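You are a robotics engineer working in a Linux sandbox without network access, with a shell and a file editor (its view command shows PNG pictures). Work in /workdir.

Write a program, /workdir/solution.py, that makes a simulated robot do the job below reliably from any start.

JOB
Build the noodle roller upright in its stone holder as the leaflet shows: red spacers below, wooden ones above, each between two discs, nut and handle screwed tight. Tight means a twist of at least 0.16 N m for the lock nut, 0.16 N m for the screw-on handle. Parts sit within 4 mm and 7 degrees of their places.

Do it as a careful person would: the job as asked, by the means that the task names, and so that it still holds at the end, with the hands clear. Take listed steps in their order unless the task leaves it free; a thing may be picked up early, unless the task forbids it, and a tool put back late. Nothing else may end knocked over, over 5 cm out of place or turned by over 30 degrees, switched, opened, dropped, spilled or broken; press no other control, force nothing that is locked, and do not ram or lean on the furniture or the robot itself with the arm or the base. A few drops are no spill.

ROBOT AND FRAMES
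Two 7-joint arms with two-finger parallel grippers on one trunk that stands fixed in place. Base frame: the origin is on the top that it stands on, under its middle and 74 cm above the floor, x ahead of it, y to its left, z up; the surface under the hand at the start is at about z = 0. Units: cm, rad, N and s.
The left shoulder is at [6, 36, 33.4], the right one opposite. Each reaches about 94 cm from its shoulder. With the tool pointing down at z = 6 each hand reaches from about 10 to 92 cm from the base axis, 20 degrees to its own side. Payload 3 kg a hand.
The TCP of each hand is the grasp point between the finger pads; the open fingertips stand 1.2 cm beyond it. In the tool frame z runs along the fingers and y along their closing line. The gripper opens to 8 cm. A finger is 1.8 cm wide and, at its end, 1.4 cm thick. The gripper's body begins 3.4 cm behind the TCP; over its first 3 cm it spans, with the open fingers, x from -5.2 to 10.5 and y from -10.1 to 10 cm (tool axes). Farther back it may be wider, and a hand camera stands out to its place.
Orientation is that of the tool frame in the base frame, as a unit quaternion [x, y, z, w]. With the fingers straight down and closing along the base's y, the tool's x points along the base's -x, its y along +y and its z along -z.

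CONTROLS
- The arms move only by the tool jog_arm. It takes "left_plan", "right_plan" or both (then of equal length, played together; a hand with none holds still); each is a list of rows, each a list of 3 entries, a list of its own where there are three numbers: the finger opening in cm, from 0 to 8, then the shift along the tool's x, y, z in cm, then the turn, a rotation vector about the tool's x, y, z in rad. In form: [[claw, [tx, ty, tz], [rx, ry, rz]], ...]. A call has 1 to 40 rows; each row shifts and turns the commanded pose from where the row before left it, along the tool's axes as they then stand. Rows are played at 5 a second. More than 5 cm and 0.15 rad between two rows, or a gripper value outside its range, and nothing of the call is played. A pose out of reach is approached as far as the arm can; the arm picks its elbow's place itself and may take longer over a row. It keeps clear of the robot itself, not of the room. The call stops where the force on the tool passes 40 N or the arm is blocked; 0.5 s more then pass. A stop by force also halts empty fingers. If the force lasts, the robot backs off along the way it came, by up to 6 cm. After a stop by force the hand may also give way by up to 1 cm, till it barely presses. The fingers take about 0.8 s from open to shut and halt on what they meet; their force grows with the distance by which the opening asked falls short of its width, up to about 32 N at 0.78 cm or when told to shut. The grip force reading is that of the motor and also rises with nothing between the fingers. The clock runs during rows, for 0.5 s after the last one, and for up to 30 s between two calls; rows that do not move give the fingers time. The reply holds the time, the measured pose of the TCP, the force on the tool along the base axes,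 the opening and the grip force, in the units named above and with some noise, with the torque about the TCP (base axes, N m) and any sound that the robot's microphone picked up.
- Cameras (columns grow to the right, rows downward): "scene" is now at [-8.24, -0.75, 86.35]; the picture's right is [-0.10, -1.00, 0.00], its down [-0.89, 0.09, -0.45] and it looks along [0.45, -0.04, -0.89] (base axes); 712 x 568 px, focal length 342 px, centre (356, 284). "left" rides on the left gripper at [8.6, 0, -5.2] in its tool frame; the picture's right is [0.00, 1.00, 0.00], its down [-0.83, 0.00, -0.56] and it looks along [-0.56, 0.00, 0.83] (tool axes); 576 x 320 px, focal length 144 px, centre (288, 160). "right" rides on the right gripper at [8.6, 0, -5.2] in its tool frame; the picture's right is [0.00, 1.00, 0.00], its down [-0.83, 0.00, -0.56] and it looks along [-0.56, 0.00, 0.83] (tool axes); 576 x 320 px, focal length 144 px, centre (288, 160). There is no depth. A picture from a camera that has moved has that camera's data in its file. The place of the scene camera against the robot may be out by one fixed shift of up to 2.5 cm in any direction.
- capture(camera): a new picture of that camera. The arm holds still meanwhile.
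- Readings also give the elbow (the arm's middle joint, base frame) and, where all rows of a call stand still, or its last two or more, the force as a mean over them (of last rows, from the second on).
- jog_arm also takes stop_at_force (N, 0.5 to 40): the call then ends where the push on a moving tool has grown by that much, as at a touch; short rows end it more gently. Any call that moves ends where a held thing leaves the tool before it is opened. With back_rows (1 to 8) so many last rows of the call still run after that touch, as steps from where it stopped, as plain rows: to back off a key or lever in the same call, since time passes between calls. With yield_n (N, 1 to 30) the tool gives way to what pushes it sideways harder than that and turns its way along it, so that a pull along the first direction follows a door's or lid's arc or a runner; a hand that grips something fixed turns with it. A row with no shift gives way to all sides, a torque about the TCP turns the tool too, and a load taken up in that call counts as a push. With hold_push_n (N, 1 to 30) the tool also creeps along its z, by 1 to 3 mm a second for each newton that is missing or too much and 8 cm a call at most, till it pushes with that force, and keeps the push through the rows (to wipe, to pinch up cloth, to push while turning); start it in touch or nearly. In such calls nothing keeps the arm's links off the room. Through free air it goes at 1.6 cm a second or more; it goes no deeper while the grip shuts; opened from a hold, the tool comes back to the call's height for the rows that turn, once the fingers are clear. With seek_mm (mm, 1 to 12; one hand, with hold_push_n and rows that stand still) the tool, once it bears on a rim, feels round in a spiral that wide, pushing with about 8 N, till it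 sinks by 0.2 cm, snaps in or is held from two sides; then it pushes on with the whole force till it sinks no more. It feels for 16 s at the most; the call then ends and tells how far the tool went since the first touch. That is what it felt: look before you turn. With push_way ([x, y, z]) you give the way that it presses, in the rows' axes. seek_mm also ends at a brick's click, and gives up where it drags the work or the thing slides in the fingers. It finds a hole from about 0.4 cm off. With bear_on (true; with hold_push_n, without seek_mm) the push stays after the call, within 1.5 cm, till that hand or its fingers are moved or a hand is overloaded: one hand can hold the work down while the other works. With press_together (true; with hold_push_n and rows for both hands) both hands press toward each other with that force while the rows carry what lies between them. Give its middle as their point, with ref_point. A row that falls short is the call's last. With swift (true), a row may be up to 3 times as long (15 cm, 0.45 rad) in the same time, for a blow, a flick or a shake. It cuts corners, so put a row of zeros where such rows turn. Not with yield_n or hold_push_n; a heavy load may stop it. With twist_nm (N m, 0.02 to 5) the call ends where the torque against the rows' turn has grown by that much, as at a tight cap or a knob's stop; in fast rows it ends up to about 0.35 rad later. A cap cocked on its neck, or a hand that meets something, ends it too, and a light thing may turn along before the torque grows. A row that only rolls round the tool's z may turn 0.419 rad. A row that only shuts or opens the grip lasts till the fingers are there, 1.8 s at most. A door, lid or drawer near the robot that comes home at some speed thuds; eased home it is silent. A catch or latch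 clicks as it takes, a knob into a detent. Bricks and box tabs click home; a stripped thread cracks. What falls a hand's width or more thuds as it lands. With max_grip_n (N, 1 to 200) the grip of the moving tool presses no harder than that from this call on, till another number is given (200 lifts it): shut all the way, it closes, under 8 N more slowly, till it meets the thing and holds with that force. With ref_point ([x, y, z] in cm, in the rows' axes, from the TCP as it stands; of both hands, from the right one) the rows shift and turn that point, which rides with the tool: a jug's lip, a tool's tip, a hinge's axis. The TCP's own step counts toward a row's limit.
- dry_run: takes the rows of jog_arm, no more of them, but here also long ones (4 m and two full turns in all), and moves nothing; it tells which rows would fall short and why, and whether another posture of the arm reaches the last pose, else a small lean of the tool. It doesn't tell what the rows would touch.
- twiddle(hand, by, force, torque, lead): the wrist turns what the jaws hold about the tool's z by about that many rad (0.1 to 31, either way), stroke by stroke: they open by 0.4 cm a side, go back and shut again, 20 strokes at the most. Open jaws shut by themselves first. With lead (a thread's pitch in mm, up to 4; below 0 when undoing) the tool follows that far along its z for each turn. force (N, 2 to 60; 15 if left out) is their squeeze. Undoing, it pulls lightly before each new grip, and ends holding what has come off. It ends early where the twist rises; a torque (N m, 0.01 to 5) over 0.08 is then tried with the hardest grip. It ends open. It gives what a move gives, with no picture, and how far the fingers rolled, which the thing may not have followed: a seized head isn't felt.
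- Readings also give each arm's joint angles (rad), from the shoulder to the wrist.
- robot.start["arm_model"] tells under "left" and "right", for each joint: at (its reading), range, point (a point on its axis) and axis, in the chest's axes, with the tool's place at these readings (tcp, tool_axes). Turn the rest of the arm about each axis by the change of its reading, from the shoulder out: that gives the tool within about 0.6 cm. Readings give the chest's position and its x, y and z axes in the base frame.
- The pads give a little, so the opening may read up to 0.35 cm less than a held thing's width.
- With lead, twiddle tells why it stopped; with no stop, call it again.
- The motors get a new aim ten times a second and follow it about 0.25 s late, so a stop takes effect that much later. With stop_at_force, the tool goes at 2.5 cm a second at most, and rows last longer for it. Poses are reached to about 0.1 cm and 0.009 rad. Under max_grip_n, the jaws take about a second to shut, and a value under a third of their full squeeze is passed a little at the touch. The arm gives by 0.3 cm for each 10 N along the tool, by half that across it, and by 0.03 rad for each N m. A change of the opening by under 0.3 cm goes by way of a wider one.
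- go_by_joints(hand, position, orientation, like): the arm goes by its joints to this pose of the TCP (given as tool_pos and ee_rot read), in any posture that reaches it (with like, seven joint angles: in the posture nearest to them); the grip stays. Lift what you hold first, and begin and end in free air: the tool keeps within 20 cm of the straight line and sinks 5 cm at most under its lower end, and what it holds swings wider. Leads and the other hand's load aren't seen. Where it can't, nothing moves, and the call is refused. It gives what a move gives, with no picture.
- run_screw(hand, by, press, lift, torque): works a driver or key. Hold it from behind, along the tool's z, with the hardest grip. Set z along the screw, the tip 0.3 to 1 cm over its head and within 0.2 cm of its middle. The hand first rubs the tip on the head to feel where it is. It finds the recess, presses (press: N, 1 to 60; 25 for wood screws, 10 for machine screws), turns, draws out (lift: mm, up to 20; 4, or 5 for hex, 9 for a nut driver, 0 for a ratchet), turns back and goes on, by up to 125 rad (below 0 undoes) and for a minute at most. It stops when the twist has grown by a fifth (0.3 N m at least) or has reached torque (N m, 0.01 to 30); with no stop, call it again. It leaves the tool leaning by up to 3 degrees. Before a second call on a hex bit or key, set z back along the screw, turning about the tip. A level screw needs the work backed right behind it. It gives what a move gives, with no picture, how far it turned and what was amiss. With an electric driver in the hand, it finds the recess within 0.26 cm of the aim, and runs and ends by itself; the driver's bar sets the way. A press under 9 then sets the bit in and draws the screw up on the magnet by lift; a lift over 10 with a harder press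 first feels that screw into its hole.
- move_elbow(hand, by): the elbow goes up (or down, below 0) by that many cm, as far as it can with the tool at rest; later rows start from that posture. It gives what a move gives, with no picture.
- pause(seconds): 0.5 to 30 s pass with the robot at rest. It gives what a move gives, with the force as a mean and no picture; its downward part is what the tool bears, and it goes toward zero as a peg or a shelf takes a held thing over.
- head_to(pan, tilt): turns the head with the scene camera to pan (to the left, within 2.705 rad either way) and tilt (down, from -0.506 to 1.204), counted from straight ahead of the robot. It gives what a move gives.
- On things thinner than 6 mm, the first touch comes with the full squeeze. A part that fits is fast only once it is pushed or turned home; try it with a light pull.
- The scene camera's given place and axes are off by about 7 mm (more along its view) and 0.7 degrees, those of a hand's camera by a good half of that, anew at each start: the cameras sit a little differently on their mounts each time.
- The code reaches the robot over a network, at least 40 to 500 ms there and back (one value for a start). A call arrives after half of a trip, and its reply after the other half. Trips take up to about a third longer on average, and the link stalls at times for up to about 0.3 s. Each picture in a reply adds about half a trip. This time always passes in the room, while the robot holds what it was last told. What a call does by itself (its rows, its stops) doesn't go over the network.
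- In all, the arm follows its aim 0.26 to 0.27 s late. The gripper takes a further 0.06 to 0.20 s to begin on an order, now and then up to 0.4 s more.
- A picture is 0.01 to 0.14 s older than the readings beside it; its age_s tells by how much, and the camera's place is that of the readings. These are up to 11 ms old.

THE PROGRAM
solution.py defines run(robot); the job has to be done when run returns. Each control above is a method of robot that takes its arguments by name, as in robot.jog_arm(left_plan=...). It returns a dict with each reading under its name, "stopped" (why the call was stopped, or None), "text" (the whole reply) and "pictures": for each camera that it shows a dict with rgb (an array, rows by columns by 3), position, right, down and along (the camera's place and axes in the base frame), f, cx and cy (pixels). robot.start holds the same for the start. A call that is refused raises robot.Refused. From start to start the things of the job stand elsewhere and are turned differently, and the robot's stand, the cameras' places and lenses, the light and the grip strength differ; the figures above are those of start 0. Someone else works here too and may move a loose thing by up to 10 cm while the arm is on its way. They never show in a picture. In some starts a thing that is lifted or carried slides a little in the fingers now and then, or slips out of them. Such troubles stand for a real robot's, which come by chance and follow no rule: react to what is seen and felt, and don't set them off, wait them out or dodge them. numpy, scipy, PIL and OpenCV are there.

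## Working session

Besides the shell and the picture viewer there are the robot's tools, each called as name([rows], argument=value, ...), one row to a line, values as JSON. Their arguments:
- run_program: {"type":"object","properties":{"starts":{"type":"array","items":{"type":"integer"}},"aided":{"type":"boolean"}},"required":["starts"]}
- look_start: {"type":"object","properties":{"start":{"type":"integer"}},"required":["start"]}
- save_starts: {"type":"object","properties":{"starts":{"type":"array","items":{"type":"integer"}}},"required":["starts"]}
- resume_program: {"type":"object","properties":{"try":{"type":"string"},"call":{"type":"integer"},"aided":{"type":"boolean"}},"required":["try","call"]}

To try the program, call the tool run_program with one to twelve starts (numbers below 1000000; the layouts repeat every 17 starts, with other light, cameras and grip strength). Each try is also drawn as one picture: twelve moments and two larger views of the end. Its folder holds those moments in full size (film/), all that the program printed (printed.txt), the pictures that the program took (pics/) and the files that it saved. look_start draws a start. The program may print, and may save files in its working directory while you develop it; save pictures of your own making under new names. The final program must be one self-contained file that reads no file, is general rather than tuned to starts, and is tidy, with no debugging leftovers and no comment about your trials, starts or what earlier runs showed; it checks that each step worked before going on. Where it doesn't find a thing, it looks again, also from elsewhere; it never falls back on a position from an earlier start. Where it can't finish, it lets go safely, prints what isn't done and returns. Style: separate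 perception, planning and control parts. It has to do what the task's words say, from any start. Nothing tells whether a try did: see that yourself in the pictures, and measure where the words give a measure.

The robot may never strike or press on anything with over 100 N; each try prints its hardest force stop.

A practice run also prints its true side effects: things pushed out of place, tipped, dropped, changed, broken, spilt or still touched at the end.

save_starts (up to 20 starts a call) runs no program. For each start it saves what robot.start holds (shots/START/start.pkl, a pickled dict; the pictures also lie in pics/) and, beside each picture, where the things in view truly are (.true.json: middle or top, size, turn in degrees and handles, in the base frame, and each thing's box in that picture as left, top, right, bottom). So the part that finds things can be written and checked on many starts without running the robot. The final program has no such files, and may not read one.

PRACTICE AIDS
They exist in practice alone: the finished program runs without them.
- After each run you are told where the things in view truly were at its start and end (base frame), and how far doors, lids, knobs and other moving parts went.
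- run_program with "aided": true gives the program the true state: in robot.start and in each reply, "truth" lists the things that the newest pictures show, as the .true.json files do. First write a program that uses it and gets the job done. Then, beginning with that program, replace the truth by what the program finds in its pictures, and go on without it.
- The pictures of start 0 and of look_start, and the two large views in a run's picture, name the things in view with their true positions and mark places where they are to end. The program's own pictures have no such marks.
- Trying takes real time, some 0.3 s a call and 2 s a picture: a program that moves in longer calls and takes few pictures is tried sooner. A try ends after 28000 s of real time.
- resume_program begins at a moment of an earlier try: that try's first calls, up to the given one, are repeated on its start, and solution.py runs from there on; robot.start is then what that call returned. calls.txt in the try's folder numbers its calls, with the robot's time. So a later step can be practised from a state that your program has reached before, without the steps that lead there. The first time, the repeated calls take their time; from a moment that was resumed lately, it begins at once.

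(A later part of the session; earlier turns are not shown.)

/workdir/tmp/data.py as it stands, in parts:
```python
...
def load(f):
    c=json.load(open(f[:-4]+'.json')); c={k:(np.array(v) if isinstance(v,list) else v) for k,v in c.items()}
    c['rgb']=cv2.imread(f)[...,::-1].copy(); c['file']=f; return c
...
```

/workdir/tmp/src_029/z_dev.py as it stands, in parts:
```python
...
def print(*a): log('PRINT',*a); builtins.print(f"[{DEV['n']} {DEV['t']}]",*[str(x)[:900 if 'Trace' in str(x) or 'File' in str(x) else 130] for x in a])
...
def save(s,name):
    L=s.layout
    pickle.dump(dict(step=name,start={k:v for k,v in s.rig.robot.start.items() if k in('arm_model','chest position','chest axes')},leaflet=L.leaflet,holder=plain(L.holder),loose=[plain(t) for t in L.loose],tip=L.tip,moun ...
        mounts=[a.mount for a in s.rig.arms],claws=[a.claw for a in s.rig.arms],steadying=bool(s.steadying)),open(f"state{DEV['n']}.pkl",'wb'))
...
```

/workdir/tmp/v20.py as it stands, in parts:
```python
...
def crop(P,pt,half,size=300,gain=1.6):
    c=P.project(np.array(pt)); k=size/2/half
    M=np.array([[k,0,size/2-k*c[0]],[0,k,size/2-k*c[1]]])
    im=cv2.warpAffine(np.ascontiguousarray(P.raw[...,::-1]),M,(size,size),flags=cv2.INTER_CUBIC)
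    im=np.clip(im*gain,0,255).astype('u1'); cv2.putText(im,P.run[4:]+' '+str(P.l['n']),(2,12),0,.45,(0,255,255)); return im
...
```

run_program(starts=[112,113,114,115,116,117,118,119,120,121,122,123], aided=false)

```text
start 112: the program ran to its end; ended at 1588 s after 780 calls; force stops 0; side effects: none; picture: runs/030_start112/film.png
truly, at the start (base frame, cm): roller spindle middle [14.7, 8.7, 1.0], turned 161.0 degrees; fluted disc middle [31.7, -23.7, 2.2], turned -90.0 degrees; short spacer middle [27.3, 0.9, 0.6], turned 136.0 degrees; fluted disc middle [31.7, -31.9, 2.2], turned -90.0 degrees; short spacer middle [29.1, 16.9, 0.6], turned -62.0 degrees; fluted disc middle [31.8, -40.1, 2.2], turned -90.0 degrees; short spacer middle [40.5, 10.8, 0.6], turned -74.0 degrees; fluted disc middle [31.8, -48.3, 2.2], turned -90.0 degrees; long spacer middle [26.6, 11.0, 1.3], turned -72.0 degrees; fluted disc middle [39.7, -27.7, 2.2], turned -90.0 degrees; long spacer middle [40.6, 3.9, 1.3], turned -110.0 degrees; fluted disc middle [39.8, -35.9, 2.2], turned -90.0 degrees; long spacer middle [46.8, 7.1, 1.3], turned -71.0 degrees; fluted disc middle [39.8, -44.1, 2.2], turned -90.0 degrees; lock nut middle [27.9, 22.4, 0.6], turned -99.0 degrees; screw-on handle middle [46.1, 16.0, 4.0], turned -105.0 degrees
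truly, at the end (base frame, cm): roller spindle middle [36.6, -8.5, 14.2], turned -88.0 degrees; fluted disc middle [36.6, -8.5, 24.2], turned 144.0 degrees; fluted disc middle [36.6, -8.5, 21.1], turned 83.0 degrees; fluted disc middle [36.6, -8.6, 14.8], turned 72.0 degrees; fluted disc middle [36.6, -8.6, 18.0], turned -156.0 degrees; long spacer middle [36.6, -8.5, 19.5], turned -80.0 degrees; fluted disc middle [36.6, -8.6, 11.1], turned -112.0 degrees; long spacer middle [36.5, -8.5, 16.4], turned -127.0 degrees; fluted disc middle [36.6, -8.5, 13.0], turned -52.0 degrees; long spacer middle [36.6, -8.5, 22.7], turned -79.0 degrees; fluted disc middle [36.6, -8.6, 9.3], turned -45.0 degrees; lock nut middle [36.6, -8.5, 25.3], turned 38.0 degrees; screw-on handle middle [36.6, -8.5, 29.9], turned -119.0 degrees; peg board middle [35.8, -35.9, 1.2], turned -90.0 degrees; leaflet middle [57.9, -18.8, 13.3], turned -86.0 degrees
Setback in part 8 of the stack (wooden spacer): the wooden spacer has slipped from the fingers
Setback in screwing the lock nut tight: the lock nut has slipped from the fingers
The roller stands in its holder, with the nut and the handle tight.

start 113: the program ran to its end; ended at 1560 s after 760 calls; force stops 0; side effects: none; picture: runs/030_start113/film.png
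truly, at the start (base frame, cm): roller spindle middle [13.1, 11.2, 1.0], turned 145.0 degrees; fluted disc middle [33.1, -25.3, 2.2], turned -104.0 degrees; short spacer middle [14.8, -12.9, 0.6], turned -79.0 degrees; fluted disc middle [31.1, -33.3, 2.2], turned -104.0 degrees; short spacer middle [23.5, 13.6, 0.6], turned -94.0 degrees; fluted disc middle [29.2, -41.2, 2.2], turned -104.0 degrees; short spacer middle [34.2, 8.5, 0.6], turned -107.0 degrees; fluted disc middle [27.2, -49.2, 2.2], turned -104.0 degrees; long spacer middle [27.5, 6.2, 1.3], turned 72.0 degrees; fluted disc middle [39.9, -31.2, 2.2], turned -104.0 degrees; long spacer middle [44.0, -12.9, 1.3], turned -100.0 degrees; fluted disc middle [37.9, -39.2, 2.2], turned -104.0 degrees; long spacer middle [37.0, 13.9, 1.3], turned -46.0 degrees; fluted disc middle [36.0, -47.1, 2.2], turned -104.0 degrees; lock nut middle [30.9, 17.6, 0.6], turned -65.0 degrees; screw-on handle middle [35.0, 23.5, 4.0], turned -111.0 degrees
truly, at the end (base frame, cm): roller spindle middle [31.5, -13.5, 14.2], turned -95.0 degrees; fluted disc middle [31.5, -13.6, 24.2], turned -169.0 degrees; fluted disc middle [31.5, -13.6, 9.3], turned 111.0 degrees; fluted disc middle [31.5, -13.6, 21.1], turned -124.0 degrees; fluted disc middle [31.4, -13.6, 13.0], turned 99.0 degrees; long spacer middle [31.5, -13.5, 19.5], turned 130.0 degrees; fluted disc middle [31.4, -13.6, 11.1], turned -79.0 degrees; long spacer middle [31.4, -13.6, 22.7], turned -170.0 degrees; fluted disc middle [31.5, -13.6, 18.0], turned -75.0 degrees; long spacer middle [31.4, -13.5, 16.4], turned 116.0 degrees; fluted disc middle [31.5, -13.5, 14.8], turned -61.0 degrees; lock nut middle [31.5, -13.6, 25.3], turned 84.0 degrees; screw-on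 handle middle [31.5, -13.6, 29.9], turned -143.0 degrees; peg board middle [34.0, -38.2, 1.2], turned -104.0 degrees; leaflet middle [57.8, -12.3, 13.3], turned -88.0 degrees
Setback in part 9 of the stack (disc): the disc has slipped from the fingers
The roller stands in its holder, with the nut and the handle tight.

start 114: the program ran to its end; ended at 1310 s after 657 calls; force stops 0; side effects: none; picture: runs/030_start114/film.png
truly, at the start (base frame, cm): roller spindle middle [23.4, 15.9, 1.0], turned 166.0 degrees; fluted disc middle [32.9, -24.8, 2.2], turned -84.0 degrees; short spacer middle [27.1, -3.1, 0.6], turned -158.0 degrees; fluted disc middle [33.7, -33.0, 2.2], turned -84.0 degrees; short spacer middle [31.9, 19.0, 0.6], turned -62.0 degrees; fluted disc middle [34.5, -41.2, 2.2], turned -84.0 degrees; short spacer middle [50.0, 11.6, 0.6], turned -86.0 degrees; fluted disc middle [35.3, -49.3, 2.2], turned -84.0 degrees; long spacer middle [32.2, 11.8, 1.3], turned -101.0 degrees; fluted disc middle [41.2, -28.1, 2.2], turned -84.0 degrees; long spacer middle [38.9, 4.8, 1.3], turned -119.0 degrees; fluted disc middle [42.0, -36.3, 2.2], turned -84.0 degrees; long spacer middle [45.4, 17.1, 1.3], turned -80.0 degrees; fluted disc middle [42.8, -44.5, 2.2], turned -84.0 degrees; lock nut middle [32.4, 28.2, 0.6], turned 31.0 degrees; screw-on handle middle [42.5, 24.7, 4.0], turned 159.0 degrees
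truly, at the end (base frame, cm): roller spindle middle [36.5, -8.6, 14.2], turned -115.0 degrees; fluted disc middle [36.4, -8.6, 24.2], turned 148.0 degrees; fluted disc middle [36.4, -8.5, 18.0], turned 101.0 degrees; fluted disc middle [36.4, -8.6, 21.1], turned 72.0 degrees; fluted disc middle [36.4, -8.5, 14.8], turned -26.0 degrees; long spacer middle [36.4, -8.6, 22.7], turned -112.0 degrees; fluted disc middle [36.4, -8.6, 13.0], turned -46.0 degrees; long spacer middle [36.4, -8.5, 19.5], turned -174.0 degrees; fluted disc middle [36.5, -8.6, 11.1], turned -49.0 degrees; long spacer middle [36.5, -8.5, 16.4], turned -172.0 degrees; fluted disc middle [36.4, -8.6, 9.3], turned -85.0 degrees; lock nut middle [36.5, -8.6, 25.3], turned -109.0 degrees; screw-on handle middle [36.5, -8.6, 29.9], turned 144.0 degrees; peg board middle [38.0, -36.7, 1.2], turned -84.0 degrees
The roller stands in its holder, with the nut and the handle tight.

start 115: the program ran to its end; ended at 1283 s after 698 calls; force stops 0; side effects: none; picture: runs/030_start115/film.png
truly, at the start (base frame, cm): roller spindle middle [16.2, 6.6, 1.0], turned -170.0 degrees; fluted disc middle [30.6, -35.2, 2.2], turned -82.0 degrees; short spacer middle [21.1, -15.7, 0.6], turned -136.0 degrees; fluted disc middle [31.7, -43.3, 2.2], turned -82.0 degrees; short spacer middle [33.4, -4.5, 0.6], turned 54.0 degrees; fluted disc middle [32.9, -51.5, 2.2], turned -82.0 degrees; short spacer middle [45.4, 1.1, 0.6], turned -66.0 degrees; fluted disc middle [34.0, -59.6, 2.2], turned -82.0 degrees; long spacer middle [27.1, -11.5, 1.3], turned -113.0 degrees; fluted disc middle [39.1, -38.1, 2.2], turned -82.0 degrees; long spacer middle [43.0, -6.7, 1.3], turned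 -105.0 degrees; fluted disc middle [40.2, -46.3, 2.2], turned -82.0 degrees; long spacer middle [52.5, 3.3, 1.3], turned -97.0 degrees; fluted disc middle [41.4, -54.4, 2.2], turned -82.0 degrees; lock nut middle [27.3, 12.5, 0.6], turned -114.0 degrees; screw-on handle middle [44.8, 7.2, 4.0], turned -94.0 degrees
truly, at the end (base frame, cm): roller spindle middle [36.5, -18.6, 14.2], turned -159.0 degrees; fluted disc middle [36.5, -18.5, 24.2], turned 141.0 degrees; fluted disc middle [36.6, -18.6, 14.8], turned 99.0 degrees; fluted disc middle [36.5, -18.6, 21.1], turned 77.0 degrees; fluted disc middle [36.5, -18.6, 11.1], turned -95.0 degrees; long spacer middle [36.5, -18.6, 22.7], turned -168.0 degrees; fluted disc middle [36.5, -18.6, 18.0], turned -75.0 degrees; long spacer middle [36.5, -18.6, 19.5], turned -144.0 degrees; fluted disc middle [36.5, -18.5, 13.0], turned -55.0 degrees; long spacer middle [36.5, -18.6, 16.4], turned -96.0 degrees; fluted disc middle [36.6, -18.6, 9.3], turned -141.0 degrees; lock nut middle [36.5, -18.6, 25.3], turned -134.0 degrees; screw-on handle middle [36.5, -18.6, 29.9], turned -140.0 degrees; peg board middle [36.3, -46.8, 1.2], turned -82.0 degrees; leaflet middle [60.0, -31.0, 13.3], turned -97.0 degrees; stone holder middle [36.5, -18.5, 2.5], turned -90.0 degrees
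The roller stands in its holder, with the nut and the handle tight.

start 116: the program ran to its end; ended at 1399 s after 769 calls; force stops 0; side effects: none; picture: runs/030_start116/film.png
truly, at the start (base frame, cm): roller spindle middle [16.0, 6.9, 1.0], turned -178.0 degrees; fluted disc middle [26.2, -22.2, 2.2], turned -104.0 degrees; short spacer middle [31.8, 5.7, 0.6], turned -71.0 degrees; fluted disc middle [24.2, -30.2, 2.2], turned -104.0 degrees; short spacer middle [28.7, 18.7, 0.6], turned -87.0 degrees; fluted disc middle [22.2, -38.1, 2.2], turned -104.0 degrees; short spacer middle [36.9, 6.5, 0.6], turned -81.0 degrees; fluted disc middle [20.2, -46.1, 2.2], turned -104.0 degrees; long spacer middle [31.7, 11.9, 1.3], turned -60.0 degrees; fluted disc middle [33.0, -28.2, 2.2], turned -104.0 degrees; long spacer middle [42.7, 6.3, 1.3], turned -104.0 degrees; fluted disc middle [31.0, -36.1, 2.2], turned -104.0 degrees; long spacer middle [42.0, 16.5, 1.3], turned 124.0 degrees; fluted disc middle [29.0, -44.1, 2.2], turned -104.0 degrees; lock nut middle [26.1, 12.4, 0.6], turned -67.0 degrees; screw-on handle middle [39.3, 26.6, 4.0], turned -66.0 degrees
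truly, at the end (base frame, cm): roller spindle middle [36.6, -8.5, 14.2], turned 86.0 degrees; fluted disc middle [36.6, -8.5, 14.8], turned 132.0 degrees; fluted disc middle [36.6, -8.5, 18.0], turned -20.0 degrees; fluted disc middle [36.6, -8.5, 24.2], turned 176.0 degrees; fluted disc middle [36.6, -8.5, 21.1], turned -124.0 degrees; long spacer middle [36.6, -8.5, 22.7], turned -50.0 degrees; fluted disc middle [36.6, -8.5, 13.0], turned 147.0 degrees; long spacer middle [36.6, -8.4, 19.5], turned -37.0 degrees; fluted disc middle [36.6, -8.5, 9.3], turned 53.0 degrees; long spacer middle [36.6, -8.5, 16.4], turned 84.0 degrees; fluted disc middle [36.6, -8.5, 11.1], turned 70.0 degrees; lock nut middle [36.6, -8.5, 25.3], turned 109.0 degrees; screw-on handle middle [36.6, -8.5, 29.9], turned -53.0 degrees; peg board middle [27.1, -35.1, 1.2], turned -104.0 degrees
Setback in standing the spindle in the holder: the spindle or a part beside it is no longer where it was
Setback in part 6 of the stack (red spacer): the fingers do not hold the red spacer by its width
The roller stands in its holder, with the nut and the handle tight.

start 117: the program ran to its end; ended at 1373 s after 686 calls; force stops 0; side effects: none; picture: runs/030_start117/film.png
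truly, at the start (base frame, cm): roller spindle middle [15.5, 9.6, 1.0], turned 136.0 degrees; fluted disc middle [27.5, -25.1, 2.2], turned -78.0 degrees; short spacer middle [20.1, -7.2, 0.6], turned -84.0 degrees; fluted disc middle [29.2, -33.1, 2.2], turned -78.0 degrees; short spacer middle [34.1, 15.7, 0.6], turned 131.0 degrees; fluted disc middle [31.0, -41.1, 2.2], turned -78.0 degrees; short spacer middle [44.5, 11.8, 0.6], turned -98.0 degrees; fluted disc middle [32.7, -49.1, 2.2], turned -78.0 degrees; long spacer middle [34.8, 10.3, 1.3], turned -87.0 degrees; fluted disc middle [36.2, -27.4, 2.2], turned -78.0 degrees; long spacer middle [42.4, 0.4, 1.3], turned -76.0 degrees; fluted disc middle [37.9, -35.4, 2.2], turned -78.0 degrees; long spacer middle [28.3, 10.8, 1.3], turned -77.0 degrees; fluted disc middle [39.6, -43.4, 2.2], turned -78.0 degrees; lock nut middle [29.1, 26.7, 0.6], turned -113.0 degrees; screw-on handle middle [38.5, 23.2, 4.0], turned -82.0 degrees
truly, at the end (base frame, cm): roller spindle middle [36.5, -8.4, 14.2], turned -125.0 degrees; fluted disc middle [36.5, -8.5, 21.1], turned -156.0 degrees; fluted disc middle [36.5, -8.5, 24.2], turned 157.0 degrees; fluted disc middle [36.5, -8.5, 11.1], turned 160.0 degrees; fluted disc middle [36.6, -8.5, 13.0], turned -141.0 degrees; long spacer middle [36.5, -8.4, 16.4], turned -49.0 degrees; fluted disc middle [36.5, -8.5, 18.0], turned -49.0 degrees; long spacer middle [36.5, -8.4, 22.7], turned -109.0 degrees; fluted disc middle [36.5, -8.5, 14.8], turned -81.0 degrees; long spacer middle [36.5, -8.5, 19.5], turned -106.0 degrees; fluted disc middle [36.5, -8.5, 9.3], turned -50.0 degrees; lock nut middle [36.5, -8.4, 25.3], turned 77.0 degrees; screw-on handle middle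 [36.5, -8.4, 29.9], turned -147.0 degrees; peg board middle [34.0, -36.3, 1.2], turned -78.0 degrees
The roller stands in its holder, with the nut and the handle tight.

start 118: the program ran to its end; ended at 1262 s after 711 calls; force stops 0; side effects: none; picture: runs/030_start118/film.png
truly, at the start (base frame, cm): roller spindle middle [17.9, 17.7, 1.0], turned 137.0 degrees; fluted disc middle [19.1, -14.1, 2.2], turned -75.0 degrees; short spacer middle [31.8, 14.7, 0.6], turned -3.0 degrees; fluted disc middle [21.3, -22.0, 2.2], turned -75.0 degrees; short spacer middle [34.5, 29.6, 0.6], turned 0.0 degrees; fluted disc middle [23.4, -29.9, 2.2], turned -75.0 degrees; short spacer middle [39.7, 22.1, 0.6], turned -84.0 degrees; fluted disc middle [25.5, -37.9, 2.2], turned -75.0 degrees; long spacer middle [45.9, 11.1, 1.3], turned -96.0 degrees; fluted disc middle [27.9, -16.0, 2.2], turned -75.0 degrees; long spacer middle [40.7, 15.8, 1.3], turned -114.0 degrees; fluted disc middle [30.0, -23.9, 2.2], turned -75.0 degrees; long spacer middle [34.0, 22.9, 1.3], turned -70.0 degrees; fluted disc middle [32.2, -31.8, 2.2], turned -75.0 degrees; lock nut middle [27.9, 37.0, 0.6], turned -76.0 degrees; screw-on handle middle [42.7, 38.8, 4.0], turned 15.0 degrees
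truly, at the end (base frame, cm): roller spindle middle [36.5, 1.6, 14.2], turned -82.0 degrees; fluted disc middle [36.4, 1.6, 13.0], turned 140.0 degrees; fluted disc middle [36.4, 1.5, 21.1], turned -159.0 degrees; fluted disc middle [36.4, 1.6, 24.2], turned 171.0 degrees; fluted disc middle [36.5, 1.6, 18.0], turned -39.0 degrees; long spacer middle [36.4, 1.6, 19.5], turned -55.0 degrees; fluted disc middle [36.4, 1.5, 14.8], turned -163.0 degrees; long spacer middle [36.5, 1.6, 16.4], turned -129.0 degrees; fluted disc middle [36.4, 1.5, 11.1], turned 23.0 degrees; long spacer middle [36.4, 1.5, 22.7], turned 129.0 degrees; fluted disc middle [36.5, 1.5, 9.3], turned 86.0 degrees; lock nut middle [36.5, 1.6, 25.3], turned 159.0 degrees; screw-on handle middle [36.5, 1.6, 29.9], turned -15.0 degrees; peg board middle [26.2, -24.9, 1.2], turned -75.0 degrees; leaflet middle [60.4, 6.9, 13.3], turned -93.0 degrees
The roller stands in its holder, with the nut and the handle tight.

start 119: the program ran to its end; ended at 1370 s after 696 calls; force stops 0; side effects: none; picture: runs/030_start119/film.png
truly, at the start (base frame, cm): roller spindle middle [20.4, 18.0, 1.0], turned 147.0 degrees; fluted disc middle [27.0, -20.9, 2.2], turned -100.0 degrees; short spacer middle [32.3, 6.1, 0.6], turned 79.0 degrees; fluted disc middle [25.7, -29.0, 2.2], turned -100.0 degrees; short spacer middle [32.7, 18.7, 0.6], turned -86.0 degrees; fluted disc middle [24.3, -37.1, 2.2], turned -100.0 degrees; short spacer middle [42.6, 7.5, 0.6], turned -32.0 degrees; long spacer middle [32.7, 12.5, 1.3], turned 170.0 degrees; fluted disc middle [34.2, -26.3, 2.2], turned -100.0 degrees; long spacer middle [26.7, 0.9, 1.3], turned -89.0 degrees; fluted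 disc middle [32.8, -34.4, 2.2], turned -100.0 degrees; long spacer middle [47.7, 20.0, 1.3], turned -71.0 degrees; fluted disc middle [31.5, -42.5, 2.2], turned -100.0 degrees; lock nut middle [38.0, 26.3, 0.6], turned -79.0 degrees; screw-on handle middle [43.8, 26.9, 4.0], turned -82.0 degrees; leaflet middle [61.4, -11.9, 13.3], turned -81.0 degrees
truly, at the end (base frame, cm): roller spindle middle [36.5, -8.5, 14.2], turned -115.0 degrees; fluted disc middle [36.4, -8.5, 13.0], turned 140.0 degrees; fluted disc middle [36.5, -8.5, 21.1], turned -14.0 degrees; fluted disc middle [36.5, -8.6, 24.2], turned 19.0 degrees; fluted disc middle [36.5, -8.5, 18.0], turned -98.0 degrees; long spacer middle [36.5, -8.5, 22.7], turned 169.0 degrees; fluted disc middle [36.5, -8.5, 14.8], turned 158.0 degrees; long spacer middle [36.5, -8.6, 19.5], turned 146.0 degrees; fluted disc middle [36.4, -8.5, 9.3], turned 49.0 degrees; long spacer middle [36.5, -8.5, 16.4], turned -32.0 degrees; fluted disc middle [36.5, -8.5, 11.1], turned -159.0 degrees; lock nut middle [36.5, -8.5, 25.3], turned -111.0 degrees; screw-on handle middle [36.5, -8.5, 29.9], turned -159.0 degrees; peg board middle [28.9, -33.7, 1.2], turned -100.0 degrees
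The roller stands in its holder, with the nut and the handle tight.

start 120: the program ran to its end; ended at 1396 s after 755 calls; force stops 0; side effects: none; picture: runs/030_start120/film.png
truly, at the start (base frame, cm): roller spindle middle [22.9, 20.6, 1.0], turned 173.0 degrees; fluted disc middle [23.6, -19.6, 2.2], turned -85.0 degrees; short spacer middle [20.8, 3.1, 0.6], turned -64.0 degrees; fluted disc middle [24.3, -27.8, 2.2], turned -85.0 degrees; short spacer middle [31.6, 20.9, 0.6], turned -83.0 degrees; fluted disc middle [25.0, -36.0, 2.2], turned -85.0 degrees; short spacer middle [34.7, 15.2, 0.6], turned -95.0 degrees; fluted disc middle [25.7, -44.1, 2.2], turned -85.0 degrees; long spacer middle [29.2, 16.1, 1.3], turned 167.0 degrees; fluted disc middle [31.9, -23.0, 2.2], turned -85.0 degrees; long spacer middle [38.0, 9.8, 1.3], turned -108.0 degrees; fluted disc middle [32.6, -31.2, 2.2], turned -85.0 degrees; long spacer middle [37.6, 22.1, 1.3], turned -77.0 degrees; fluted disc middle [33.3, -39.4, 2.2], turned -85.0 degrees; lock nut middle [37.0, 28.4, 0.6], turned -62.0 degrees; screw-on handle middle [48.0, 31.1, 4.0], turned -92.0 degrees
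truly, at the end (base frame, cm): roller spindle middle [36.5, -3.5, 14.2], turned -124.0 degrees; fluted disc middle [36.5, -3.5, 18.0], turned 117.0 degrees; fluted disc middle [36.5, -3.4, 24.2], turned 151.0 degrees; fluted disc middle [36.4, -3.4, 21.1], turned -88.0 degrees; fluted disc middle [36.4, -3.5, 14.8], turned -108.0 degrees; long spacer middle [36.4, -3.4, 22.7], turned -19.0 degrees; fluted disc middle [36.4, -3.5, 13.0], turned 72.0 degrees; long spacer middle [36.5, -3.4, 16.4], turned -41.0 degrees; fluted disc middle [36.5, -3.5, 11.1], turned 130.0 degrees; long spacer middle [36.4, -3.4, 19.5], turned -48.0 degrees; fluted disc middle [36.5, -3.5, 9.3], turned 59.0 degrees; lock nut middle [36.5, -3.5, 25.3], turned -107.0 degrees; screw-on handle middle [36.5, -3.5, 29.9], turned -151.0 degrees; peg board middle [28.6, -31.5, 1.2], turned -85.0 degrees; leaflet middle [59.6, 4.4, 13.3], turned -81.0 degrees
Setback in screwing the lock nut tight: the lock nut has slipped from the fingers
The roller stands in its holder, with the nut and the handle tight.

start 121: the program ran to its end; ended at 1467 s after 747 calls; force stops 0; side effects: none; picture: runs/030_start121/film.png
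truly, at the start (base frame, cm): roller spindle middle [14.7, 0.4, 1.0], turned 154.0 degrees; fluted disc middle [29.5, -29.3, 2.2], turned -98.0 degrees; short spacer middle [36.6, -7.3, 0.6], turned -112.0 degrees; fluted disc middle [28.4, -37.4, 2.2], turned -98.0 degrees; short spacer middle [29.5, 3.3, 0.6], turned -99.0 degrees; fluted disc middle [27.3, -45.5, 2.2], turned -98.0 degrees; short spacer middle [34.6, 1.4, 0.6], turned -88.0 degrees; fluted disc middle [26.2, -53.7, 2.2], turned -98.0 degrees; long spacer middle [22.9, -9.8, 1.3], turned -75.0 degrees; fluted disc middle [36.9, -34.4, 2.2], turned -98.0 degrees; long spacer middle [45.9, -4.7, 1.3], turned 142.0 degrees; fluted disc middle [35.8, -42.6, 2.2], turned -98.0 degrees; long spacer middle [45.6, 4.5, 1.3], turned -59.0 degrees; fluted disc middle [34.7, -50.7, 2.2], turned -98.0 degrees; lock nut middle [23.3, 14.2, 0.6], turned -97.0 degrees; screw-on handle middle [51.5, 15.8, 4.0], turned 49.0 degrees
truly, at the end (base frame, cm): roller spindle middle [36.6, -18.5, 14.2], turned -105.0 degrees; fluted disc middle [36.5, -18.6, 21.1], turned -59.0 degrees; fluted disc middle [36.5, -18.6, 24.2], turned -56.0 degrees; fluted disc middle [36.5, -18.5, 18.0], turned 112.0 degrees; fluted disc middle [36.5, -18.6, 9.3], turned -122.0 degrees; long spacer middle [36.5, -18.5, 22.7], turned -47.0 degrees; fluted disc middle [36.5, -18.6, 14.8], turned -178.0 degrees; long spacer middle [36.6, -18.5, 19.5], turned 177.0 degrees; fluted disc middle [36.6, -18.6, 13.0], turned 177.0 degrees; long spacer middle [36.5, -18.5, 16.4], turned -91.0 degrees; fluted disc middle [36.5, -18.6, 11.1], turned -91.0 degrees; lock nut middle [36.6, -18.5, 25.3], turned 53.0 degrees; screw-on handle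 middle [36.6, -18.5, 29.9], turned 93.0 degrees; peg board middle [31.8, -42.0, 1.2], turned -98.0 degrees; leaflet middle [63.4, -26.1, 13.3], turned -88.0 degrees; stone holder middle [36.5, -18.5, 2.5], turned -90.0 degrees
Setback in screwing the lock nut tight: the lock nut or a part beside it is no longer where it was
The roller stands in its holder, with the nut and the handle tight.

start 122: the program ran to its end; ended at 1528 s after 816 calls; force stops 0; side effects: none; picture: runs/030_start122/film.png
truly, at the start (base frame, cm): roller spindle middle [18.1, 7.0, 1.0], turned -160.0 degrees; fluted disc middle [25.3, -21.0, 2.2], turned -88.0 degrees; short spacer middle [36.7, 0.4, 0.6], turned -87.0 degrees; fluted disc middle [25.5, -29.2, 2.2], turned -88.0 degrees; short spacer middle [34.5, 18.0, 0.6], turned -70.0 degrees; fluted disc middle [25.7, -37.4, 2.2], turned -88.0 degrees; short spacer middle [32.0, 4.0, 0.6], turned -91.0 degrees; fluted disc middle [26.0, -45.6, 2.2], turned -88.0 degrees; long spacer middle [29.8, 9.5, 1.3], turned -102.0 degrees; fluted disc middle [33.4, -24.9, 2.2], turned -88.0 degrees; long spacer middle [39.6, 6.4, 1.3], turned -83.0 degrees; fluted disc middle [33.6, -33.1, 2.2], turned -88.0 degrees; long spacer middle [40.3, 20.2, 1.3], turned -98.0 degrees; fluted disc middle [33.8, -41.3, 2.2], turned -88.0 degrees; lock nut middle [26.3, 22.4, 0.6], turned -119.0 degrees; screw-on handle middle [45.0, 20.7, 4.0], turned 170.0 degrees
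truly, at the end (base frame, cm): roller spindle middle [36.6, -8.6, 14.2], turned -117.0 degrees; fluted disc middle [36.6, -8.5, 14.8], turned 138.0 degrees; fluted disc middle [36.6, -8.5, 24.2], turned 125.0 degrees; fluted disc middle [36.6, -8.5, 21.1], turned -134.0 degrees; fluted disc middle [36.6, -8.5, 18.0], turned 106.0 degrees; long spacer middle [36.6, -8.5, 16.4], turned -60.0 degrees; fluted disc middle [36.6, -8.6, 13.0], turned 67.0 degrees; long spacer middle [36.6, -8.5, 22.7], turned 178.0 degrees; fluted disc middle [36.6, -8.6, 11.1], turned 64.0 degrees; long spacer middle [36.6, -8.5, 19.5], turned -134.0 degrees; fluted disc middle [36.6, -8.6, 9.3], turned 61.0 degrees; lock nut middle [36.6, -8.6, 25.3], turned -177.0 degrees; screw-on handle middle [36.6, -8.6, 29.9], turned 110.0 degrees; peg board middle [29.6, -33.2, 1.2], turned -88.0 degrees; leaflet middle [59.6, -16.5, 13.3], turned -88.0 degrees
Setback in part 8 of the stack (wooden spacer): the wooden spacer has slipped from the fingers
Setback in screwing the lock nut tight: the lock nut has slipped from the fingers
The roller stands in its holder, with the nut and the handle tight.

start 123: the program ran to its end; ended at 1417 s after 781 calls; force stops 0; side effects: none; picture: runs/030_start123/film.png
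truly, at the start (base frame, cm): roller spindle middle [14.6, 6.0, 1.0], turned -167.0 degrees; fluted disc middle [25.5, -26.1, 2.2], turned -69.0 degrees; short spacer middle [31.3, 3.5, 0.6], turned -91.0 degrees; fluted disc middle [28.6, -33.7, 2.2], turned -69.0 degrees; short spacer middle [30.6, 14.6, 0.6], turned -114.0 degrees; fluted disc middle [31.6, -41.4, 2.2], turned -69.0 degrees; short spacer middle [44.6, 13.0, 0.6], turned -145.0 degrees; fluted disc middle [34.6, -49.0, 2.2], turned -69.0 degrees; long spacer middle [26.5, 1.3, 1.3], turned -94.0 degrees; fluted disc middle [34.5, -27.0, 2.2], turned -69.0 degrees; long spacer middle [39.8, 4.3, 1.3], turned -9.0 degrees; fluted disc middle [37.5, -34.6, 2.2], turned -69.0 degrees; long spacer middle [38.1, 17.2, 1.3], turned -67.0 degrees; fluted disc middle [40.5, -42.3, 2.2], turned -69.0 degrees; lock nut middle [35.9, 24.3, 0.6], turned -113.0 degrees; screw-on handle middle [46.1, 23.9, 4.0], turned -120.0 degrees
truly, at the end (base frame, cm): roller spindle middle [36.6, -8.5, 14.2], turned -92.0 degrees; fluted disc middle [36.6, -8.5, 24.2], turned 80.0 degrees; fluted disc middle [36.6, -8.5, 21.1], turned 112.0 degrees; fluted disc middle [36.6, -8.5, 11.1], turned 135.0 degrees; fluted disc middle [36.6, -8.5, 14.8], turned -160.0 degrees; long spacer middle [36.6, -8.5, 19.5], turned -106.0 degrees; fluted disc middle [36.6, -8.5, 18.0], turned 82.0 degrees; long spacer middle [36.6, -8.5, 16.4], turned -31.0 degrees; fluted disc middle [36.7, -8.5, 13.0], turned -46.0 degrees; long spacer middle [36.6, -8.5, 22.7], turned -70.0 degrees; fluted disc middle [36.6, -8.5, 9.3], turned -17.0 degrees; lock nut middle [36.6, -8.5, 25.3], turned 143.0 degrees; screw-on handle middle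 [36.6, -8.5, 29.9], turned -151.0 degrees; peg board middle [33.8, -36.1, 1.2], turned -69.0 degrees
Setback in standing the spindle in the holder: the spindle or a part beside it is no longer where it was
The roller stands in its holder, with the nut and the handle tight.
```

```bash
cd /workdir; ls runs/030_start112 runs/030_start112/film; head -5 runs/030_start112/calls.txt; tail -3 runs/030_start112/calls.txt; grep -il "thud" -r runs/030_start1*/*.txt runs/030_start1*/*.json 2>/dev/null; cat runs/030_start112/printed.txt
```

```text
runs/030_start112:
calls.txt
film
film.png
pics
printed.txt
solution.py

runs/030_start112/film:
00_0s.png
01_52s.png
02_109s.png
03_180s.png
04_252s.png
05_403s.png
06_554s.png
07_792s.png
08_926s.png
09_1140s.png
10_1332s.png
11_1588s.png
1 1.1 s jog_arm
2 2.9 s jog_arm
3 4.3 s jog_arm
4 8.7 s jog_arm
5 10.2 s jog_arm
764 1583.6 s capture
765 1586.6 s go_by_joints
766 1588.2 s go_by_joints
Setback in part 8 of the stack (wooden spacer): the wooden spacer has slipped from the fingers
Setback in screwing the lock nut tight: the lock nut has slipped from the fingers
The roller stands in its holder, with the nut and the handle tight.
```

View /workdir/runs/030_start112/film.png

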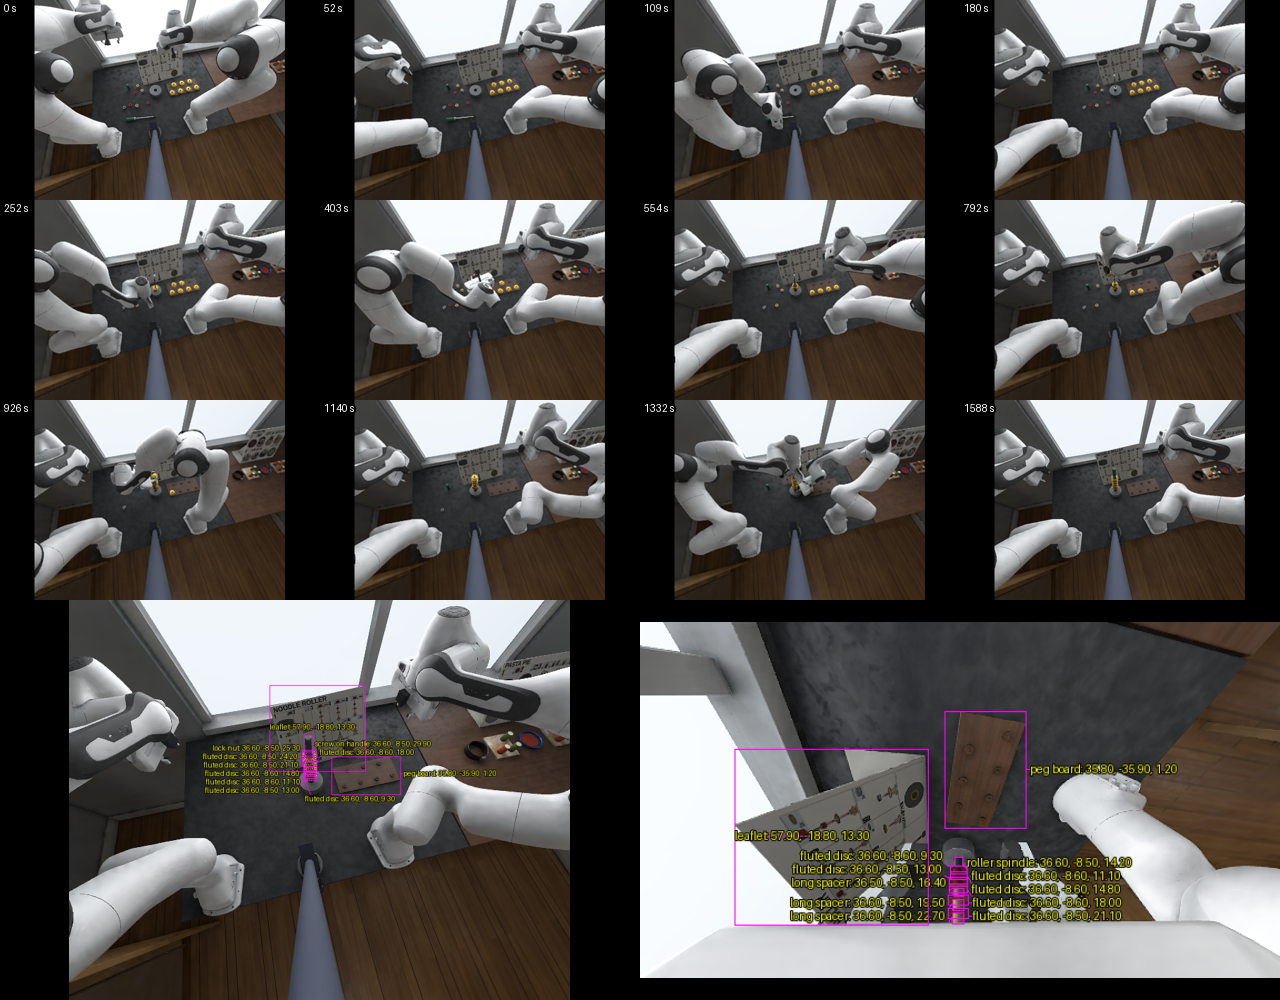

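```bash
cd /workdir; ls runs/030_start112/pics | tail -4; python3 - <<'E'
import glob,json,numpy as np
from PIL import Image,ImageDraw
H={112:(36.6,-8.5),113:(31.5,-13.5),114:(36.5,-8.6),115:(36.5,-18.6),116:(36.6,-8.5),117:(36.5,-8.4),118:(36.5,1.6),119:(36.5,-8.5),120:(36.5,-3.5),121:(36.6,-18.5),122:(36.6,-8.6),123:(36.6,-8.5)}
M=Image.new('RGB',(6*240,2*480))
for i,(s,h) in enumerate(H.items()):
    f=sorted(glob.glob(f'runs/030_start{s}/pics/*left.png'),key=lambda p:int(p.split('/')[-1].split('_')[0]))[-1]
    c=json.load(open(f[:-4]+'.json'))
    if i==0: print(c)
    im=Image.open(f).convert('RGB')
    try:
        d=np.array([*h,19.])-c['position']; u=288+144*d@c['right']/(d@c['along']); v=160+144*d@c['down']/(d@c['along'])
    except Exception as e: u,v=288,190
    im=im.crop((int(u-40),int(v-100),int(u+40),int(v+60))).resize((240,480),Image.LANCZOS); ImageDraw.Draw(im).text((3,3),str(s),fill='yellow')
    M.paste(im,(i%6*240,i//6*480))
M.save('tmp/ends030.png')
E
```

```text
741_left.json
741_left.png
837_left.json
837_left.png
{'position': [36.41, 5.68, 44.02], 'right': [1.0, -0.0045, -0.0004], 'down': [-0.0024, -0.6226, 0.7825], 'along': [-0.0037, -0.7825, -0.6227], 'f': 144.2, 'cx': 288.0, 'cy': 160.0, 'age_s': 0.02}
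```

View /workdir/tmp/ends030.png

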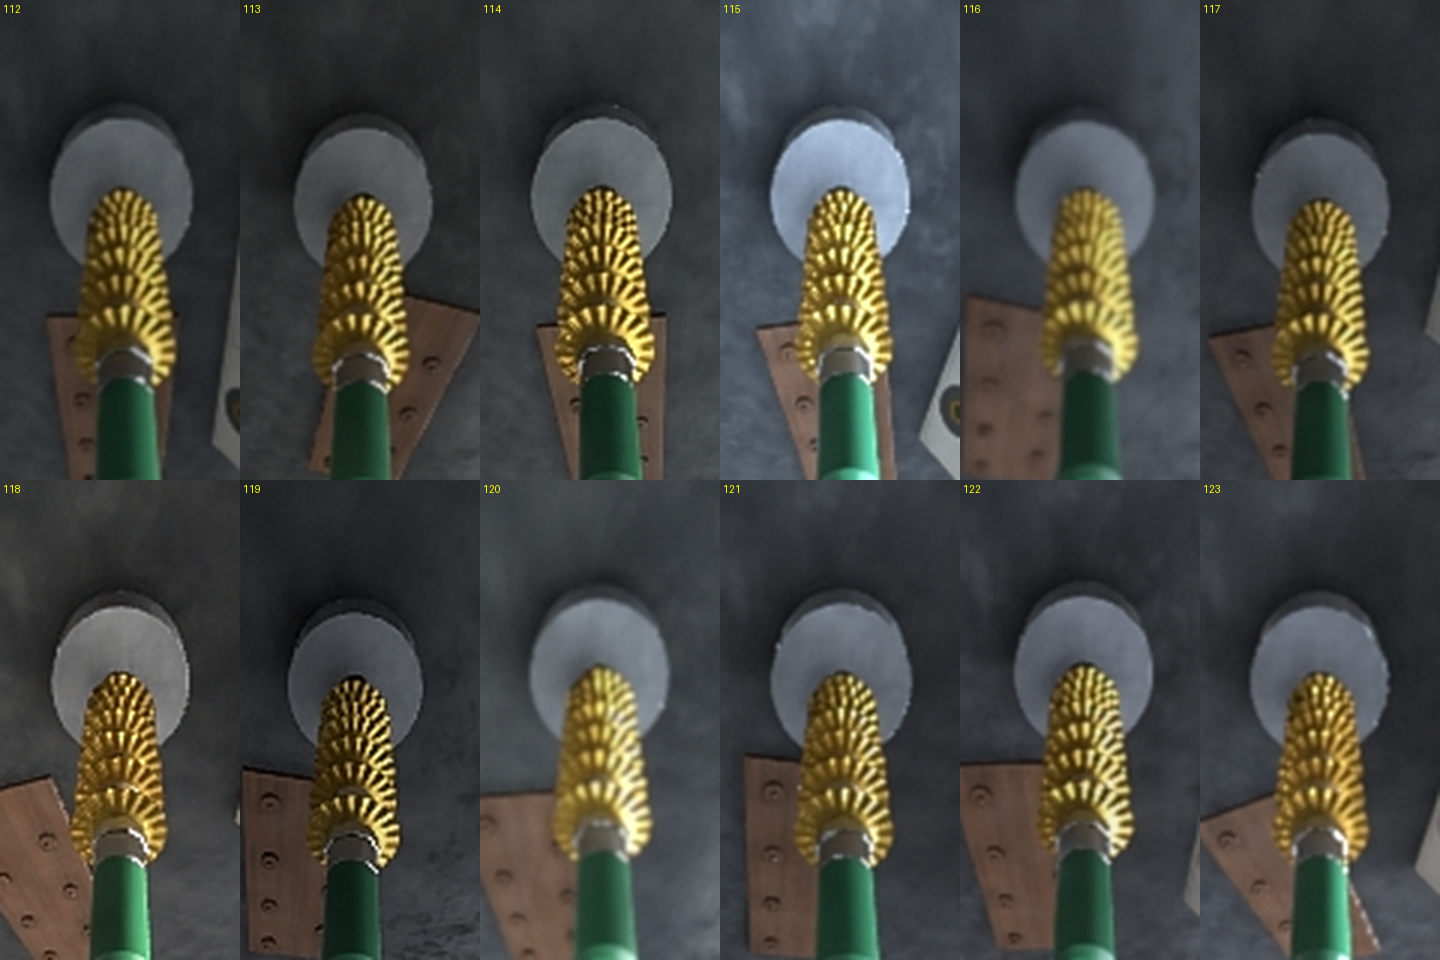

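```bash
cd /workdir; cat > tmp/catch.py <<'E'
import glob,sys,numpy as np
# a lowering: light grip (~1 s), swing (~4.8 s), way down, release, back off, capture
for f in sorted(glob.glob(f'/workdir/runs/{sys.argv[1]}_start*/calls.txt')):
    C=[l.split() for l in open(f)]; C=[(int(c[0]),float(c[1]),c[3]) for c in C if len(c)>=4 and c[0].isdigit()]
    t=np.array([c[1] for c in C]); d=np.diff(t,prepend=0); out=[]
    for k,c in enumerate(C):
        if c[2]=='capture' and k>9 and all(x[2]=='jog_arm' for x in C[k-7:k]):
            sw=[j for j in range(k-4,k-9,-1) if 4.2<d[j]<5.9 and d[j-1]<2.0 and 2.8<d[j-2]<6]
            if sw: out.append(f"{C[sw[0]][0]}:"+'/'.join(f'{x:.1f}' for x in d[sw[0]+1:k-2]))
    print(f.split('/')[3],' '.join(out))
E
python3 tmp/catch.py 029; python3 tmp/catch.py 030
```

```text
029_start10 97:7.2 125:7.0 153:6.6 184:6.2
029_start100 118:7.0 172:6.2 230:5.4 255:5.0 284:4.5 324:3.8 349:3.2 381:2.6
029_start102 112:7.5 138:7.1 169:2.1 199:6.4 229:5.9 256:5.6 289:5.1 315:4.6 350:2.0 416:3.4 446:2.7
029_start103 93:7.5 165:7.1 194:6.7 222:6.3 255:5.9 283:5.5 317:5.1 344:4.6 370:3.9 437:3.3 467:2.8
029_start108 97:7.5 127:7.2 153:6.8 181:6.3 213:6.0 242:5.5 349:2.2 376:4.5 403:4.0 430:3.4 459:2.7
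029_start109 144:7.4 173:7.0 200:6.6 227:6.2 255:5.8 338:4.4 367:3.8 396:3.2
029_start110 93:7.7 119:7.3 145:2.0 175:6.6 199:6.1 224:5.8 254:5.3 280:4.7 308:4.1 336:3.5 369:2.9
029_start13 139:7.3 169:7.1 196:6.6 225:6.3 250:5.9 280:5.5 355:5.3 426:4.5 452:3.9 529:2.7
029_start2 140:7.4 214:7.1 241:6.7 270:6.3 303:5.9 331:5.5 363:5.1 392:4.5 425:4.0 452:3.4 483:2.7
029_start7 147:7.3 173:7.1 291:6.7 320:6.3 410:5.1 536:4.5 567:3.9 626:2.7
029_start8 139:7.7 166:7.3 193:6.9 220:6.5 245:6.2 271:5.7 303:5.6 332:4.7 407:4.1 503:3.1
029_start9 126:7.0 234:2.0 316:6.2 513:4.4 646:3.2 674:2.7
030_start112 90:7.6 119:7.3 148:6.9 179:6.4 206:6.0 239:5.6 269:5.4 340:4.6 370:4.0 398:3.3 428:2.9
030_start113 143:7.6 172:7.2 200:6.8 226:6.3 256:5.9 287:5.5 314:5.1 343:4.6 405:4.0 433:3.4 464:2.8
030_start114 98:7.6 125:7.1 154:6.8 181:6.4 206:6.0 236:5.5 263:2.9/1.5 289:4.6 319:2.2 346:3.4 375:2.7
030_start115 135:7.2 166:7.0 190:6.6 218:6.2 257:5.8 288:5.4 343:4.4 397:3.2 427:2.6
030_start116 143:7.2 167:7.0 198:6.6 226:6.2 257:5.8 323:5.3 380:4.4 422:3.8 448:3.2 477:2.6
030_start117 94:7.4 122:7.2 153:6.8 181:6.4 212:6.0 242:5.6 275:5.3 305:4.5 333:4.0 361:3.4 395:2.8
030_start118 95:7.4 126:7.0 159:6.7 189:6.2 222:5.8 249:5.4 312:4.4 350:3.8 375:3.2
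030_start119 105:7.6 134:7.0 160:6.8 188:6.3 218:5.9 247:5.5 278:5.2 308:4.5 338:4.0 366:3.4 398:2.7
030_start120 111:7.2 140:7.0 201:6.2 232:5.9 264:5.7 294:5.1 322:4.4 357:3.9 384:3.2 413:2.7
030_start121 144:7.5 172:7.2 196:6.8 225:6.3 251:5.9 278:5.6 313:5.1 340:4.5 366:3.9 394:3.3 423:2.7
030_start122 98:7.4 127:7.1 166:6.7 194:6.3 226:5.9 290:5.0 365:4.4 399:3.9 431:3.2 460:2.7
030_start123 196:7.4 227:7.0 287:6.2 343:5.4 400:4.7 440:3.8 468:3.2 500:2.6
```

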